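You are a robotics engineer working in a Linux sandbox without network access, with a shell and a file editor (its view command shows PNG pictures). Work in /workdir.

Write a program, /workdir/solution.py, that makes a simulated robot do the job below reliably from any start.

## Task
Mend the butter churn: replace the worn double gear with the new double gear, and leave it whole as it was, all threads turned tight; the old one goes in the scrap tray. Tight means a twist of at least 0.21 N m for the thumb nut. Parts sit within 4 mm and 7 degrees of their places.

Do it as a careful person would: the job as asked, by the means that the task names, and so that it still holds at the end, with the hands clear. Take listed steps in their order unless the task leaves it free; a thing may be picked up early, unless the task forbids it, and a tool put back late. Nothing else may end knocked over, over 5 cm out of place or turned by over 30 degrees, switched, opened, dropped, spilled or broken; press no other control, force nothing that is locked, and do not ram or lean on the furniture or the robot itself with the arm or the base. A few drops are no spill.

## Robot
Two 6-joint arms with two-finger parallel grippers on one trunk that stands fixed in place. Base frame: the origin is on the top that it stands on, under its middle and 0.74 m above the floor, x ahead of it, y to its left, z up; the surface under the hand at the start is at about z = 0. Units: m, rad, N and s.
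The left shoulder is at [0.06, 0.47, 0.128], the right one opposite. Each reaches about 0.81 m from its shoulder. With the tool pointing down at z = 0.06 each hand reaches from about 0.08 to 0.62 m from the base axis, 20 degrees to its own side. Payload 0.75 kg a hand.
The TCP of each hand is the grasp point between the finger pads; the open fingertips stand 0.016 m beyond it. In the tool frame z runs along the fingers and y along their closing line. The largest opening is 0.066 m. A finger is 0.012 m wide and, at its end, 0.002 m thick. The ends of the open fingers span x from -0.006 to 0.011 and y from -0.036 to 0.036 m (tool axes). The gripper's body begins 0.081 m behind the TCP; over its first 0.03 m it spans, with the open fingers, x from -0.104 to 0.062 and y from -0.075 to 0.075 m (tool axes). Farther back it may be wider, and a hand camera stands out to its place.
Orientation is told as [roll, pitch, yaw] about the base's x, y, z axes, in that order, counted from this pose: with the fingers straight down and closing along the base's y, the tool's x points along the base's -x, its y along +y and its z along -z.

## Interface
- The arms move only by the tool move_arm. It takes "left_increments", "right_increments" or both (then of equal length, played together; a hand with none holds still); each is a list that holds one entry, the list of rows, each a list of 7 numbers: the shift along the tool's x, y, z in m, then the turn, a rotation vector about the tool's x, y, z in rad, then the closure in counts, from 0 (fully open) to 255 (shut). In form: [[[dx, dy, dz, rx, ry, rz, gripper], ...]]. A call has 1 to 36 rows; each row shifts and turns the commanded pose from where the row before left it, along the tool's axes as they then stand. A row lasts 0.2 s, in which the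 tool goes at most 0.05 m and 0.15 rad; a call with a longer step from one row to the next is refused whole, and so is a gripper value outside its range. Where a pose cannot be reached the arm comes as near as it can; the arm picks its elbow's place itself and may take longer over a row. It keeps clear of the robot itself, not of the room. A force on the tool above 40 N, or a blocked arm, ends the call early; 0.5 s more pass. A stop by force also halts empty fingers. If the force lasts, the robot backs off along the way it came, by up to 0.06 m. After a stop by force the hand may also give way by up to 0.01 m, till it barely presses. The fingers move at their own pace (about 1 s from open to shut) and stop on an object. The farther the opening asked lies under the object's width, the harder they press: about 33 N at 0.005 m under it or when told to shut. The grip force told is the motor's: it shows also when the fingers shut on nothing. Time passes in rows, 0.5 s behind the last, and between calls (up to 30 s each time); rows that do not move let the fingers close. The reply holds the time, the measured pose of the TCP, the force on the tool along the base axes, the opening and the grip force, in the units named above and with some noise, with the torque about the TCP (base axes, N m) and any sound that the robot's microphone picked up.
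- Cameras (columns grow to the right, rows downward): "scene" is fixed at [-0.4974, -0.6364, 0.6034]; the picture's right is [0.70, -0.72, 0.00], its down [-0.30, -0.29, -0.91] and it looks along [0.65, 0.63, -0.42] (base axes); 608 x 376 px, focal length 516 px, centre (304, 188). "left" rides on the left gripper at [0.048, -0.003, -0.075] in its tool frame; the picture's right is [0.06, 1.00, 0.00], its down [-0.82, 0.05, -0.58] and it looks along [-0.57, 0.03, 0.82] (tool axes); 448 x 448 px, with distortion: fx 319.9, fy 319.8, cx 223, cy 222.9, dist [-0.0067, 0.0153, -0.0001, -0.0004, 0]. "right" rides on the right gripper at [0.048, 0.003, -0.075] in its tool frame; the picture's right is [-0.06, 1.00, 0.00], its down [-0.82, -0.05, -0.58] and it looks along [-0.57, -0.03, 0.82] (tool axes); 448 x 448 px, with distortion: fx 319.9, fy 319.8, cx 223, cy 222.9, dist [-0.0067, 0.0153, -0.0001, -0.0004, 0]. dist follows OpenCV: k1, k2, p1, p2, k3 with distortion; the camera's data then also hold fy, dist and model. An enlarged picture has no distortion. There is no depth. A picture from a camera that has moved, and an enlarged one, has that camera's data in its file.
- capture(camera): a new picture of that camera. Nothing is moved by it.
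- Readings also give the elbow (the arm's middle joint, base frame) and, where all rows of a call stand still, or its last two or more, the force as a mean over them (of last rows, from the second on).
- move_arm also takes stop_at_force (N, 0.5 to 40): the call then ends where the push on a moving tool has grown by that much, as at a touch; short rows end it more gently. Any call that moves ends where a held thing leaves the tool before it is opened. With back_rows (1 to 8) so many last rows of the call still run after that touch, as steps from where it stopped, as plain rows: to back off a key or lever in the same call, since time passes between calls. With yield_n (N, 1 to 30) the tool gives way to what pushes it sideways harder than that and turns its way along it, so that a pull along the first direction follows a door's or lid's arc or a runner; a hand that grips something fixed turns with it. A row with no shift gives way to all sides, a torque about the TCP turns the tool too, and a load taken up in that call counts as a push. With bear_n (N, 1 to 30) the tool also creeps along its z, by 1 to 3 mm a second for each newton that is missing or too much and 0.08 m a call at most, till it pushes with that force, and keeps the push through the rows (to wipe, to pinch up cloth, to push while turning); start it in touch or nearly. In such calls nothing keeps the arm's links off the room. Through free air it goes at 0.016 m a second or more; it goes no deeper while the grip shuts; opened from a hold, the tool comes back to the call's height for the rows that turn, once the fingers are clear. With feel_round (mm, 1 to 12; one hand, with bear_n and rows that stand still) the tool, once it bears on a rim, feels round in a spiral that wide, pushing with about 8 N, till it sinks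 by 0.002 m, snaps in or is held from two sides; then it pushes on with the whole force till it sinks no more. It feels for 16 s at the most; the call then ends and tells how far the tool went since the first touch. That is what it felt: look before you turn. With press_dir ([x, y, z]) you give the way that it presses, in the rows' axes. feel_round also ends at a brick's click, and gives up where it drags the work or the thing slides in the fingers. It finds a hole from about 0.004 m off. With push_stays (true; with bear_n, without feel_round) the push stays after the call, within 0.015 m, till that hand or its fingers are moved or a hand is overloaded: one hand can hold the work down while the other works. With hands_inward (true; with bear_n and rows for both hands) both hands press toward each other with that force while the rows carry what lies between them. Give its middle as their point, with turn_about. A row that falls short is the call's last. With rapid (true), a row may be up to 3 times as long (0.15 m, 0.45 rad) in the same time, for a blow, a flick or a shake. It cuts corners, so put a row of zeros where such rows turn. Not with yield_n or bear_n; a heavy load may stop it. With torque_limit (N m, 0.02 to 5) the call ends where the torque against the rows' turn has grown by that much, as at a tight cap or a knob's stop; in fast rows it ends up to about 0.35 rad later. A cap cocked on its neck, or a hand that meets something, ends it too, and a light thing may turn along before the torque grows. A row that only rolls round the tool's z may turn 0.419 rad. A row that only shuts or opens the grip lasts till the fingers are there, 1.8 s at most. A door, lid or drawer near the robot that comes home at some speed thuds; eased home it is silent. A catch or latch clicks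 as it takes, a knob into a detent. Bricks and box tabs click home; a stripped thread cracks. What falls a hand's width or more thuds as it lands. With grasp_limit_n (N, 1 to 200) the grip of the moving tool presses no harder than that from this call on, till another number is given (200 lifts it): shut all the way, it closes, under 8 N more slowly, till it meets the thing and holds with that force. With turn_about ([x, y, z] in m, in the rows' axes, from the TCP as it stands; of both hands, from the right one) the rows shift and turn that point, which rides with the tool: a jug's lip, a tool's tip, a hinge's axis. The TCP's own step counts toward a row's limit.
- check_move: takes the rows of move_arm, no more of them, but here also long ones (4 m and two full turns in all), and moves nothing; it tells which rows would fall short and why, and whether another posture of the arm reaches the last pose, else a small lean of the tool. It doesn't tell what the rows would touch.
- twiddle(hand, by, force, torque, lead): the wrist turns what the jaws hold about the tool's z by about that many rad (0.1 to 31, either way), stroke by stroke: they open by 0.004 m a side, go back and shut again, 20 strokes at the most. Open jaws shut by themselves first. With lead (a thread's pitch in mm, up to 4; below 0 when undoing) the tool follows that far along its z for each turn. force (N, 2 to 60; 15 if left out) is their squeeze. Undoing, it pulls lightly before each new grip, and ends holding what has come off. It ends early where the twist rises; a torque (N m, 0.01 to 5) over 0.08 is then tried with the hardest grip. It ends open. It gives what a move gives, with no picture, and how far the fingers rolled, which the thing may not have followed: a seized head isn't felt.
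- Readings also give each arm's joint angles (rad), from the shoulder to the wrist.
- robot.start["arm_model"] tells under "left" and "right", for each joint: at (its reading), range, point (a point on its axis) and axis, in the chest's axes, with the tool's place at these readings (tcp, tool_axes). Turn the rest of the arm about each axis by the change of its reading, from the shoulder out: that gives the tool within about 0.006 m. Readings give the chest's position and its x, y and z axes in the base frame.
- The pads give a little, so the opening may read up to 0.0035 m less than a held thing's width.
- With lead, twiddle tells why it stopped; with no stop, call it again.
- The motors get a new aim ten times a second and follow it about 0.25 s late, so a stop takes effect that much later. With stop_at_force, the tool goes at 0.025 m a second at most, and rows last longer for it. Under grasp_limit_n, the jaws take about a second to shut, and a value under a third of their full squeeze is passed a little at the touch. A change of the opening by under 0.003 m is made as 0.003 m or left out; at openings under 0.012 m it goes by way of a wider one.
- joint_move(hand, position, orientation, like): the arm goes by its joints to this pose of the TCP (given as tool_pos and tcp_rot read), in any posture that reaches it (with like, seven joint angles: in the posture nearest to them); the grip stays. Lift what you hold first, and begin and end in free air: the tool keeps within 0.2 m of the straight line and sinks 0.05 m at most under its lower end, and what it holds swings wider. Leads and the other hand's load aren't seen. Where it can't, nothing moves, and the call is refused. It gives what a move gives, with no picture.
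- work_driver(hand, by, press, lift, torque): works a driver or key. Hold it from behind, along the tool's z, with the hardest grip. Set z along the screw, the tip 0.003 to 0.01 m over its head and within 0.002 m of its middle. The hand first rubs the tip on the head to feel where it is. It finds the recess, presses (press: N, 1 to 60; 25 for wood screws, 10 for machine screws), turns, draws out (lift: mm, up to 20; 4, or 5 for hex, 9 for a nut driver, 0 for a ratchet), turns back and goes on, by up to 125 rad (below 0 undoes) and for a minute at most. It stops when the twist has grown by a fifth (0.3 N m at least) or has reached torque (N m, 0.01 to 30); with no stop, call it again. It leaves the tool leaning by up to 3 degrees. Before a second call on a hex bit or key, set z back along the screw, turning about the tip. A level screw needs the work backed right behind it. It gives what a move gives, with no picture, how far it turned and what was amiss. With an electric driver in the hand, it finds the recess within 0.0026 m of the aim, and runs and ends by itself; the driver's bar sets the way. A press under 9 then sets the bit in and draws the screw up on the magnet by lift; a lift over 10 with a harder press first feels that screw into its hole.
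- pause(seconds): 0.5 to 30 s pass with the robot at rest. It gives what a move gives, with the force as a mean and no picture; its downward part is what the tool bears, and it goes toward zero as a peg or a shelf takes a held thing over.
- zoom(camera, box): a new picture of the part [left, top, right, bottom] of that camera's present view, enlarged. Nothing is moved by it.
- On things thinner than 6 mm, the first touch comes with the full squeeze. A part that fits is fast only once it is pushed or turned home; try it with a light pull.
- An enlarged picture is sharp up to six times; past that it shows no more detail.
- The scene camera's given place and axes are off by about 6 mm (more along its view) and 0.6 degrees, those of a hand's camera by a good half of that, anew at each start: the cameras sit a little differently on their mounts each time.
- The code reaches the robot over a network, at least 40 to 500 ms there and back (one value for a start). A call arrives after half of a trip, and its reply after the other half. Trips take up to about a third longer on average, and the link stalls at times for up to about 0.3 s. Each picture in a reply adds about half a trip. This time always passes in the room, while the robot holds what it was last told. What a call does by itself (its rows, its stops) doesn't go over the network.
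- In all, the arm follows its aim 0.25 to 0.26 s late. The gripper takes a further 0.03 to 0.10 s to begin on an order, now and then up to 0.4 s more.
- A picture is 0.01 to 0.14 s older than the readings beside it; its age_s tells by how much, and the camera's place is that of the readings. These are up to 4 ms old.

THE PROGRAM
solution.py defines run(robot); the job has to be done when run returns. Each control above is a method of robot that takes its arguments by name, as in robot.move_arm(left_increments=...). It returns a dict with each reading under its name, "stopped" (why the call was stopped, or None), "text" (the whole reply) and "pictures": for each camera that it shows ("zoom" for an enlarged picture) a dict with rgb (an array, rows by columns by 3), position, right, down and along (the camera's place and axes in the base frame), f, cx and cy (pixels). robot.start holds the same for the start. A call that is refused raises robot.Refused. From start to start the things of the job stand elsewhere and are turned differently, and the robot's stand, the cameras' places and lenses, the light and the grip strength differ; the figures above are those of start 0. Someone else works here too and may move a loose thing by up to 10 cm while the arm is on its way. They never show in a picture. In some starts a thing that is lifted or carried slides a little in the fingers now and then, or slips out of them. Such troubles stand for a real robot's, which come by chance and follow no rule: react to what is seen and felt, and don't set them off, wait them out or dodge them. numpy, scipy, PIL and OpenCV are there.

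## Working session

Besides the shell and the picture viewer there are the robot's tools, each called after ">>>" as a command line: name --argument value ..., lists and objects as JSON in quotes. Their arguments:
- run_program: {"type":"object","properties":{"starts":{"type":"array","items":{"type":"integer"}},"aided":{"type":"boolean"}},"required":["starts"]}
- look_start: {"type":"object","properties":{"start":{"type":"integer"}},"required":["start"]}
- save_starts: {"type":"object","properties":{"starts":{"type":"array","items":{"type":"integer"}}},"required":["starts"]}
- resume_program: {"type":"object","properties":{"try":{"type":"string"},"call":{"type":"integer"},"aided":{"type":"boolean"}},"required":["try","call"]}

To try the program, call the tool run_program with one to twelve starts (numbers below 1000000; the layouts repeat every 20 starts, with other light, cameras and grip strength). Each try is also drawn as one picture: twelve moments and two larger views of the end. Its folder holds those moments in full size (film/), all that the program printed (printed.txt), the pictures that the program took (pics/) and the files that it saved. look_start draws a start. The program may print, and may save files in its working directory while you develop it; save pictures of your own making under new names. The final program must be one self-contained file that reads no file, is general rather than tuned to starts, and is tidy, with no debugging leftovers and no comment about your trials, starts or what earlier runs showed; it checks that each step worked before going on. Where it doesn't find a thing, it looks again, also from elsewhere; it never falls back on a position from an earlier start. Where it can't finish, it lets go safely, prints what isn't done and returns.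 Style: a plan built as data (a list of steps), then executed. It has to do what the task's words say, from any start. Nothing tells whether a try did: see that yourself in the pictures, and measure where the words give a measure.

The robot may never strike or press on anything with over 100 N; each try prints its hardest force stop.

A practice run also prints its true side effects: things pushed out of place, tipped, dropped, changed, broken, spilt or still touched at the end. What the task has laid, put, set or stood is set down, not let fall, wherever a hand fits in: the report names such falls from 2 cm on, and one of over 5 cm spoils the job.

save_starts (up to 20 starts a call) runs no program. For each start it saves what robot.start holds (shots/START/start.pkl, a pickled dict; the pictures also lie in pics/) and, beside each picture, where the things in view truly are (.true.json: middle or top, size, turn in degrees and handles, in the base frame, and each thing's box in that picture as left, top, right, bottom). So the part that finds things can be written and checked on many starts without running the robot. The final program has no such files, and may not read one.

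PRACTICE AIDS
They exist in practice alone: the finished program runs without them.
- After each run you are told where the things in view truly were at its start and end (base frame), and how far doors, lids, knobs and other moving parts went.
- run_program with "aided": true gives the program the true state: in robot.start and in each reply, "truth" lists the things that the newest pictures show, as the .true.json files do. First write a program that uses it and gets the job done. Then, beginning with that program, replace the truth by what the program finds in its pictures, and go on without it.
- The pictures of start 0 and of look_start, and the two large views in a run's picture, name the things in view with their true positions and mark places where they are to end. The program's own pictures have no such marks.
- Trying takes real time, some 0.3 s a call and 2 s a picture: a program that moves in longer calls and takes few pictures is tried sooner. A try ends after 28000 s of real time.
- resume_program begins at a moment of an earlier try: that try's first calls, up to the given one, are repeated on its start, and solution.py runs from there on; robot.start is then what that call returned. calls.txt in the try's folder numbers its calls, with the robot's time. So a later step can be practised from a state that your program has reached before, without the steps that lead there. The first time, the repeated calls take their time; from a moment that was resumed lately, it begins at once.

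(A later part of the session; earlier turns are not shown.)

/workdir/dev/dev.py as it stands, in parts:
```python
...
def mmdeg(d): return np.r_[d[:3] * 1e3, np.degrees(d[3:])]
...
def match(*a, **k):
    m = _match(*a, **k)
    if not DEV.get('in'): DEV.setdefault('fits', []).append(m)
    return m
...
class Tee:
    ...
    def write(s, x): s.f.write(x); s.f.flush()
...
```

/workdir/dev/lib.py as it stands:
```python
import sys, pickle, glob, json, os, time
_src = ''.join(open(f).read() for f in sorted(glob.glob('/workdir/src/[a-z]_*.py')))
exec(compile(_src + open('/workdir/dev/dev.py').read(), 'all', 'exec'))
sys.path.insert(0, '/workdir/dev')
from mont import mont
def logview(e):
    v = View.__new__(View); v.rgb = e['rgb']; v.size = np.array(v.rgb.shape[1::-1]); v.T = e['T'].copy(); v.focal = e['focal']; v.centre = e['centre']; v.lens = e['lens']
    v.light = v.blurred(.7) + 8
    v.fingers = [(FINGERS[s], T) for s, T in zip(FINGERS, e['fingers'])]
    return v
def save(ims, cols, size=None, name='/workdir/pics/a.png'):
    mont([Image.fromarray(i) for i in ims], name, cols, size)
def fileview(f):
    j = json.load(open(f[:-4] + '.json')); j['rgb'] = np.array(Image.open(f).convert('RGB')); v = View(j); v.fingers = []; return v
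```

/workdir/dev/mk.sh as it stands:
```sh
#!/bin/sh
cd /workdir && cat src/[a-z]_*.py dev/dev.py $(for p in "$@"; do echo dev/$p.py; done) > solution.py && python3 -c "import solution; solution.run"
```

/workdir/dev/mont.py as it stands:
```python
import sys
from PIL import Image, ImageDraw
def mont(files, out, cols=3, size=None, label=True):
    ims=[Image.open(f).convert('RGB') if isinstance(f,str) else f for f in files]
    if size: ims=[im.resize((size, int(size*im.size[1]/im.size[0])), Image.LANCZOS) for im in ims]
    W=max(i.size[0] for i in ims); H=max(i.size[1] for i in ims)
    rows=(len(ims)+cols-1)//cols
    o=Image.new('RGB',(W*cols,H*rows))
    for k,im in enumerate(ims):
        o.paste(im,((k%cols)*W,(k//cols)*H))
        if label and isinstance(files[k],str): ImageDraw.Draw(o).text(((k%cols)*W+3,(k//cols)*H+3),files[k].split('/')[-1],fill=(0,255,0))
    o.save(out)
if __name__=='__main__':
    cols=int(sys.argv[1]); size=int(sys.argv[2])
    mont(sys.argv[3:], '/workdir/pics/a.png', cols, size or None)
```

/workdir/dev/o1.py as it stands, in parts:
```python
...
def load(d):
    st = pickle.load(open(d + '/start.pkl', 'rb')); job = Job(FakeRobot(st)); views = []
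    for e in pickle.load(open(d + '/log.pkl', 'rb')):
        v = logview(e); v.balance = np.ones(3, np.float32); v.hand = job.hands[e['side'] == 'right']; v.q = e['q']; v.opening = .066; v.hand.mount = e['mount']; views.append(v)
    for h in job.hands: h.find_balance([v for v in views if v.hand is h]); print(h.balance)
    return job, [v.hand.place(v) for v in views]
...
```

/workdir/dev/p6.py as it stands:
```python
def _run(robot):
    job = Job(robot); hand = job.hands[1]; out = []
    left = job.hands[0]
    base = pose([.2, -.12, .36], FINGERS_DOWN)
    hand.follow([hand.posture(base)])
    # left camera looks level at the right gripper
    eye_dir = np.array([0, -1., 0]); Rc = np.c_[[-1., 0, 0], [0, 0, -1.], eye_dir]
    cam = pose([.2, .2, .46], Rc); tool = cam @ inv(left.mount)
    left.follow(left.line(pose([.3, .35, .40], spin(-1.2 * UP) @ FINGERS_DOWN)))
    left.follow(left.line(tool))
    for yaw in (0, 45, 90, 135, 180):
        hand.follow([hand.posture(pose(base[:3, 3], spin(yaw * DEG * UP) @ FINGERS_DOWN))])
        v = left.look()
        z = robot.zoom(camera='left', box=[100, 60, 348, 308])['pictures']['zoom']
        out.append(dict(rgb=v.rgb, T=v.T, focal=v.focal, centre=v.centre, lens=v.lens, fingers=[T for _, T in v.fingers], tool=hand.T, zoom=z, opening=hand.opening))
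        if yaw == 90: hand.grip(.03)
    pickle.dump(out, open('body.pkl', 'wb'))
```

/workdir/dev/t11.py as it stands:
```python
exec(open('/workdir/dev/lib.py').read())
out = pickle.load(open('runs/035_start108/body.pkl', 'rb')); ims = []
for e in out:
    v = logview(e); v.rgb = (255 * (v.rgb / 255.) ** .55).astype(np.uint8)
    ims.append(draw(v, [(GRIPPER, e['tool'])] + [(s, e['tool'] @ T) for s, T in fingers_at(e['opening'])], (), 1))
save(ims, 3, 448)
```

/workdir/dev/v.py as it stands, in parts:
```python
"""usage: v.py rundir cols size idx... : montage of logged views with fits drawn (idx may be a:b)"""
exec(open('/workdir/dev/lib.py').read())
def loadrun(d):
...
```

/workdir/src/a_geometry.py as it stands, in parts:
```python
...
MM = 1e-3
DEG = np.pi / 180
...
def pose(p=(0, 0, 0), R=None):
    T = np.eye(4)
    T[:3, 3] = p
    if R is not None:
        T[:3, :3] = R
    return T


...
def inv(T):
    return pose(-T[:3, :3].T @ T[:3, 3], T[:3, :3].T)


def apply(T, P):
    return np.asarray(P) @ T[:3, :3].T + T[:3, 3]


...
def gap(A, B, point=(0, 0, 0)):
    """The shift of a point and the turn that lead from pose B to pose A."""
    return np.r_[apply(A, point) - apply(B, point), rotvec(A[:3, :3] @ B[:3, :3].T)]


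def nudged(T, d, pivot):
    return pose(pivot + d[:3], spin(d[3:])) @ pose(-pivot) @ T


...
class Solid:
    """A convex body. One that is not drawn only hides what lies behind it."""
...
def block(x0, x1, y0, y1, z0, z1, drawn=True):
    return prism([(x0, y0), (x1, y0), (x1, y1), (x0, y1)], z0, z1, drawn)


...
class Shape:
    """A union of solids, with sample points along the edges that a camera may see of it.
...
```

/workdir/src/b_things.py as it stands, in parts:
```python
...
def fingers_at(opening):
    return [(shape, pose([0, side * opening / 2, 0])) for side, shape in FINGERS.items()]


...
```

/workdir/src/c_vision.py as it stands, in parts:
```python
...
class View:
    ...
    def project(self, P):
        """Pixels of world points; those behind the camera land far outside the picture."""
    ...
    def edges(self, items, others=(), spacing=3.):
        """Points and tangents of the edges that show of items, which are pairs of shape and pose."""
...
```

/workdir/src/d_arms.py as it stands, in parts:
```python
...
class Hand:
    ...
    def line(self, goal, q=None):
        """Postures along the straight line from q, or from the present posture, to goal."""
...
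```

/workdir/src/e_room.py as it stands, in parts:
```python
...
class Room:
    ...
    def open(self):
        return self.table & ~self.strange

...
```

```bash
cd /workdir; sed -i 's/Rc = np.c_\[\[-1., 0, 0\], \[0, 0, -1.\], eye_dir\]/Rc = np.c_[[1., 0, 0], [0, 0, 1.], eye_dir]/; s/cam = pose(\[.2, .2, .46\], Rc)/cam = pose([.2, .17, .41], Rc)/; s/pose(\[.3, .35, .40\], spin(-1.2/pose([.2, .25, .36], spin(-1.4/' dev/p6.py; sh dev/mk.sh p6
```

```text
(no output)
```

>>> run_program --starts '[108]' --aided true

```text
start 108: the program ran to its end; ended at 32 s after 19 calls; force stops 0; side effects: none; picture: runs/036_start108/film.png
truly, at the start (base frame, m): churn frame middle [0.182, -0.007, 0.096], turned -48.0 degrees; churn jar middle [0.182, -0.007, 0.078], turned -48.0 degrees; churn paddle middle [0.182, -0.007, 0.094], turned -48.0 degrees; gear plate middle [0.182, -0.007, 0.148], turned -48.0 degrees; new double gear middle [0.36, 0.127, 0.011], turned -111.0 degrees; crank gear middle [0.182, -0.007, 0.183], turned -48.0 degrees; gear bridge middle [0.182, -0.007, 0.16], turned -48.0 degrees; crank collar middle [0.182, -0.007, 0.183], turned -48.0 degrees; churn crank middle [0.185, -0.004, 0.208], turned -48.0 degrees; crank cap middle [0.182, -0.007, 0.211], turned -48.0 degrees; thumb nut middle [0.133, 0.046, 0.186], turned -48.0 degrees; thumb nut middle [0.23, -0.061, 0.186], turned -48.0 degrees; worn double gear middle [0.157, -0.029, 0.153], turned -48.0 degrees; churn scrap top [0.056, 0.25, 0.004], turned -73.0 degrees; leaflet middle [0.478, -0.194, 0.133], turned -82.0 degrees; scrap tray middle [0.056, 0.25, 0.011], turned -73.0 degrees
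truly, at the end (base frame, m): churn frame middle [0.182, -0.007, 0.096], turned -48.0 degrees; churn jar middle [0.182, -0.007, 0.078], turned -48.0 degrees; churn paddle middle [0.182, -0.007, 0.094], turned -48.0 degrees; gear plate middle [0.182, -0.007, 0.148], turned -48.0 degrees; new double gear middle [0.36, 0.127, 0.011], turned -111.0 degrees; crank gear middle [0.182, -0.007, 0.183], turned -48.0 degrees; gear bridge middle [0.182, -0.007, 0.16], turned -48.0 degrees; crank collar middle [0.182, -0.007, 0.183], turned -48.0 degrees; churn crank middle [0.185, -0.004, 0.208], turned -48.0 degrees; crank cap middle [0.182, -0.007, 0.211], turned -48.0 degrees; thumb nut middle [0.133, 0.046, 0.186], turned -48.0 degrees; thumb nut middle [0.23, -0.061, 0.186], turned -48.0 degrees; worn double gear middle [0.157, -0.029, 0.153], turned -48.0 degrees; churn scrap top [0.056, 0.25, 0.004], turned -73.0 degrees; leaflet middle [0.478, -0.194, 0.133], turned -82.0 degrees
```

```bash
cd /workdir; sed -i 's/035_start/036_start/' dev/t11.py; python3 dev/t11.py
```

```text
(no output)
```

View /workdir/pics/a.png

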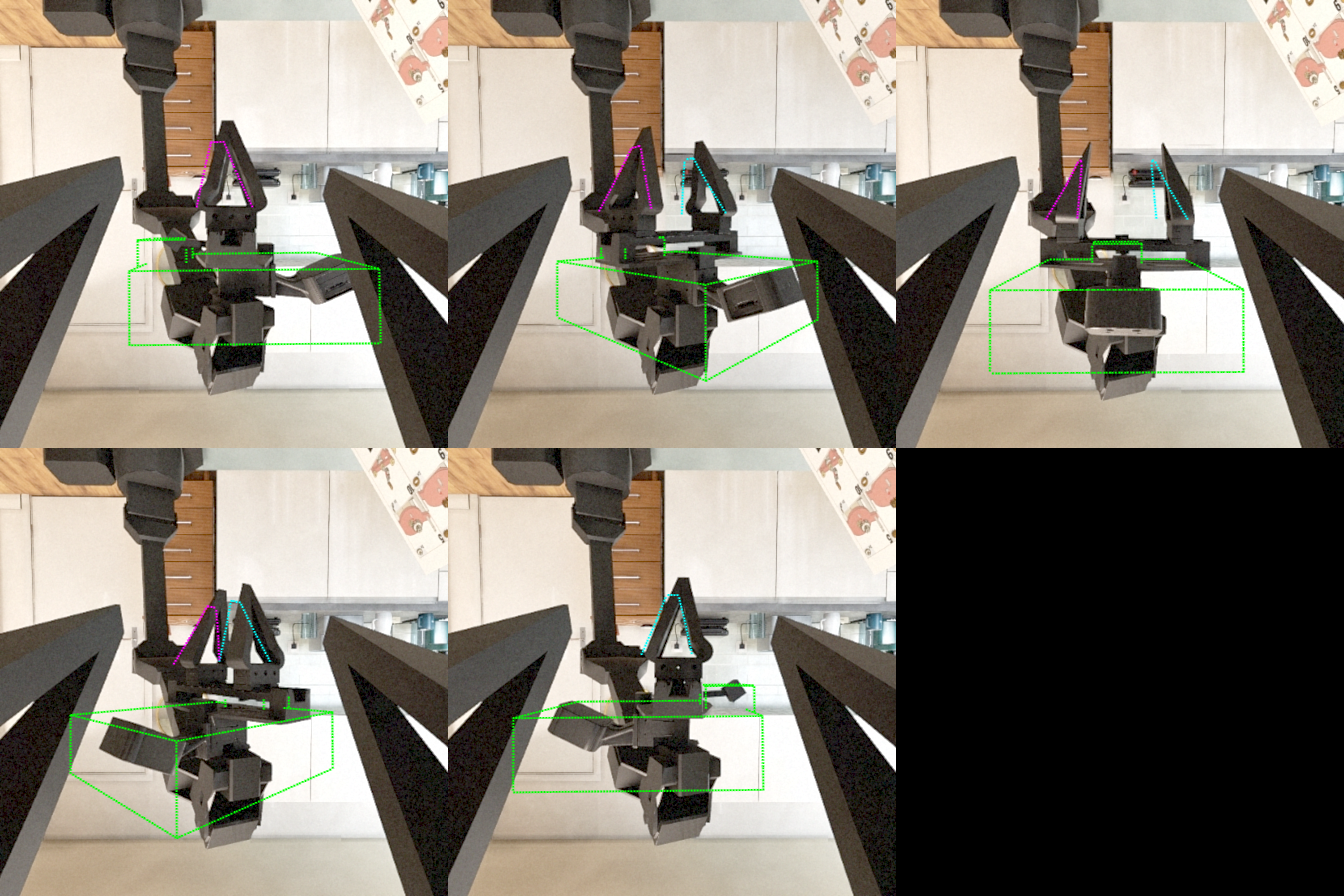

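```bash
cd /workdir; cat > dev/t11.py <<'EOF'
exec(open('/workdir/dev/lib.py').read())
out = pickle.load(open('runs/036_start108/body.pkl', 'rb')); ims = []
fits = []
for e in out:
    v = logview(e); fing = fingers_at(e['opening'])
    best = max((match(v, fing, e['tool'], v.fingers, (15 * MM, 3 * DEG), (6, 4, 2, 1, .7), start=pose(np.array(d) * MM) @ e['tool']) for d in product((0, 6, 12), (-10, 0, 10), (0, -6, -12))), key=lambda f: f.score)
    print(best.score, best.count, mmdeg(gap(best.T, e['tool']))); fits.append(best.T)
for k, (u, w) in ((0, (0, 1)), (4, (0, 1)), (2, (1, 0))):
    e = out[k]; v = logview(e); T = fits[k]
    # orthographic-like resampling on the tool's middle plane
    a, z = np.meshgrid(np.arange(-125, 100, .4), np.arange(-200, 25, .4))
    P = np.zeros(a.shape + (3,)); P[..., u] = a * MM; P[..., 2] = z * MM
    px = v.project(apply(T, P.reshape(-1, 3))).reshape(a.shape + (2,)).astype(np.float32)
    im = cv2.remap((255 * (v.rgb / 255.) ** .5).astype(np.uint8), px, None, cv2.INTER_CUBIC)
    for g in range(-120, 100, 20):
        cv2.line(im, (int((g + 125) / .4), 0), (int((g + 125) / .4), 600), (0, 255, 0) if g else (255, 0, 0), 1); cv2.putText(im, str(g), (int((g + 125) / .4), 12), 0, .4, (0, 0, 255), 1)
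    for g in range(-180, 25, 20):
        cv2.line(im, (0, int((g + 200) / .4)), (600, int((g + 200) / .4)), (0, 255, 0), 1); cv2.putText(im, str(g), (0, int((g + 200) / .4)), 0, .4, (0, 0, 255), 1)
    print('eye in tool', apply(inv(T), v.eye) * 1e3)
    ims.append(im)
save(ims, 3, 563)
EOF
python3 dev/t11.py
```

```text
0.8823529411764706 45 [14.89 -1.76 -2.51  1.66 -1.72 -0.27]
0.9560439560439561 87 [  9.29   1.73 -16.27   2.15  -0.97   0.87]
0.9534883720930233 82 [  8.58   2.41 -14.53   2.69  -0.91   1.06]
0.9438202247191011 84 [  9.48   1.2  -15.06   2.51  -1.07   1.49]
0.9130434782608695 42 [-0.22 -2.66  0.97 -0.12  1.77 -0.82]
eye in tool [ 11.93 291.43 -48.6 ]
eye in tool [  -5.1  -291.52  -54.86]
eye in tool [-293.57    2.4   -43.16]
```

View /workdir/pics/a.png

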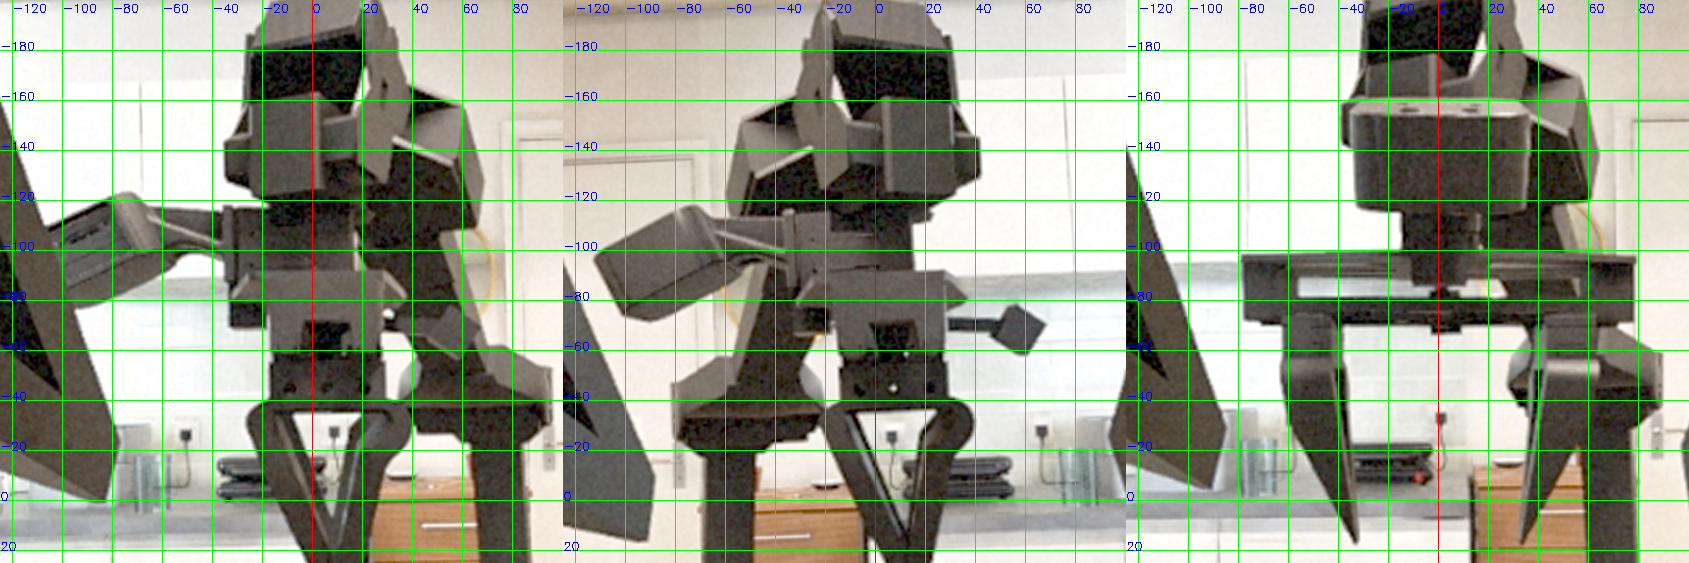

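```bash
cd /workdir; python3 - <<'EOF'
import re
s = open('dev/t11.py').read()
s = s.replace("T = fits[k]\n", "T = nudged(e['tool'], np.r_[np.array([9, 1.8, -15.3]) * MM, np.array([2.4, -1, 1.1]) * DEG], e['tool'][:3, 3]); Ts = T\n")
s = s.replace("    print('eye in tool'", """    G = Shape([block(-22, 20, -76, 76, -96, -72), block(-36, 30, -60, 60, -104, -80), Solid([(x, y, z) for x, z in ((-104, -108), (-93, -84), (-36, -100), (-36, -128), (-72, -130)) for y in (-26, 26)]), block(20, 62, -9, 9, -92, -70), block(-42, 40, -34, 34, -200, -96)])
    Pe, _ = v.edges([(G, T)] + [(s_, T @ p_) for s_, p_ in fingers_at(e['opening'])], (), 1.5)
    eye = apply(inv(T), v.eye); Q = apply(inv(T), Pe); Q = eye + (Q - eye) * (-eye[w] / (Q - eye)[:, w])[:, None]
    for q_ in Q: cv2.circle(im, (int((q_[u] * 1e3 + 125) / .4), int((q_[2] * 1e3 + 200) / .4)), 1, (255, 0, 255), -1)
    print('eye in tool'""")
open('dev/t11.py', 'w').write(s)
EOF
python3 dev/t11.py >/dev/null
```

```text
(no output)
```

View /workdir/pics/a.png

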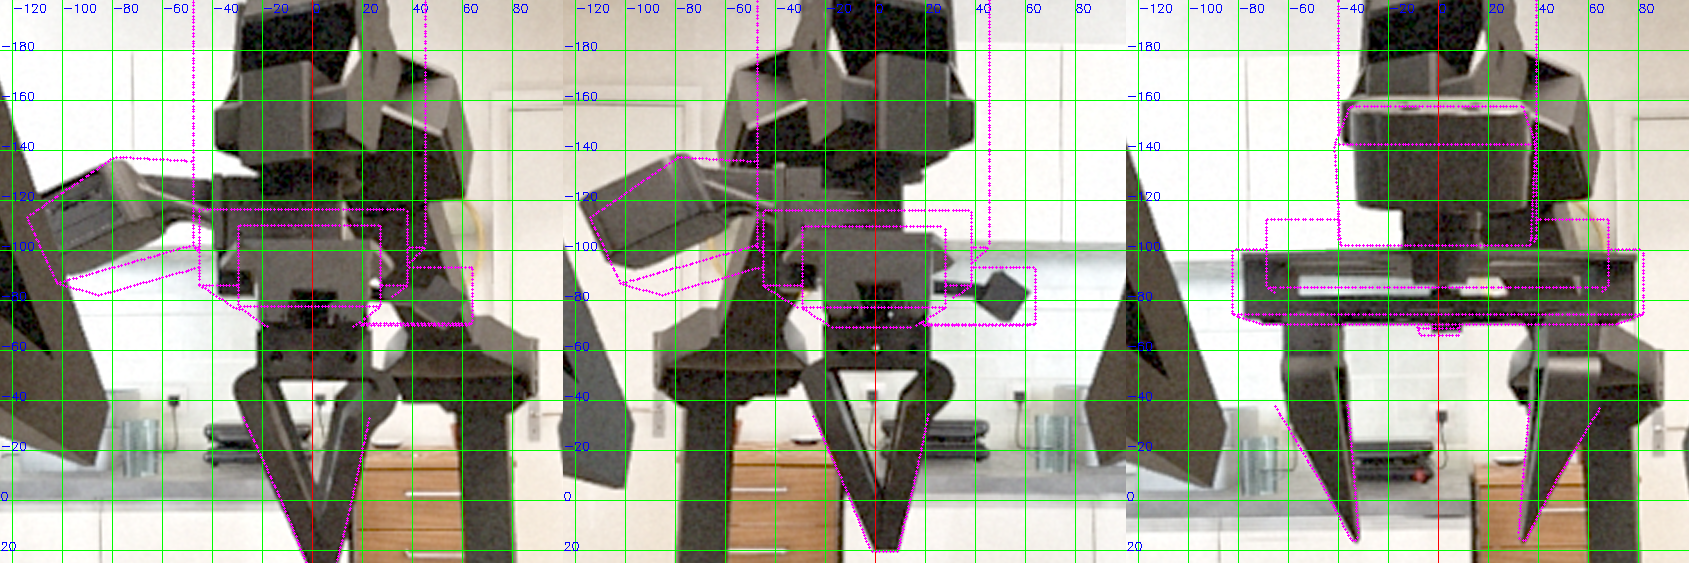

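```bash
cd /workdir; cp -r src src_034; cat dev/ed.py; cat dev/t3.py | head -40; grep -h "see\[.*\] churn" runs/034*/out.txt runs/025*/out.txt | awk '{print $4}' | awk -F/ '{print int($2/50)*50}' | sort -n | uniq -c | head -8; grep -h "see\[" runs/034*/out.txt runs/025*/out.txt | grep -v churn | sed 's/first //; s/second //; s/ gear/_gear/; s/scrap tray/tray/' | awk '{split($4,a,"/"); n[$2]++; if(!($2 in m)||a[2]<m[$2])m[$2]=a[2]; if(!($2 in s)||a[1]<s[$2])s[$2]=a[1]} END{for(k in n)print k,n[k],m[k],s[k]}'
```

```text
def sub(p, *pairs):
    s=open(p).read()
    for a,b in pairs:
        assert s.count(a)==1,(p,a,s.count(a)); s=s.replace(a,b)
    open(p,'w').write(s)
def cut(p, start, end, new):
    s=open(p).read(); a=s.index(start); b=s.index(end,a) if end else len(s)
    open(p,'w').write(s[:a]+new+s[b:])
exec(open('/workdir/dev/v.py').read().split("if __name__")[0])
import re
def one(r):
    try: job,L=loadrun(r)
    except Exception as e: return
    DEV['job']=job
    txt=open(r+'/out.txt').read()
    for k,name,sp in re.findall(r'recognise\[(\d+)\] (%s) \[([^\]]*)\]'%sys.argv[1],txt):
        k=int(k); v=getview(job,L,k); spot=np.array(sp.split(),float)*1e-3
        print(r[5:],k,end=' ')
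        job.recognise(v,job.things[name],spot)
for r in sys.argv[2:]: one(r)
      3 0
      1 50
      3 200
      2 250
     18 300
     19 350
     20 400
      8 450
new_gear 34 5 0.01
crank_gear 39 0 0.00
cap 40 87 0.59
nut 230 14 0.10
bridge 31 247 0.74
crank 34 256 0.60
small_gear 8 134 0.75
tray 8 106 0.72
worn_gear 19 130 0.67
collar 35 3 0.02
```

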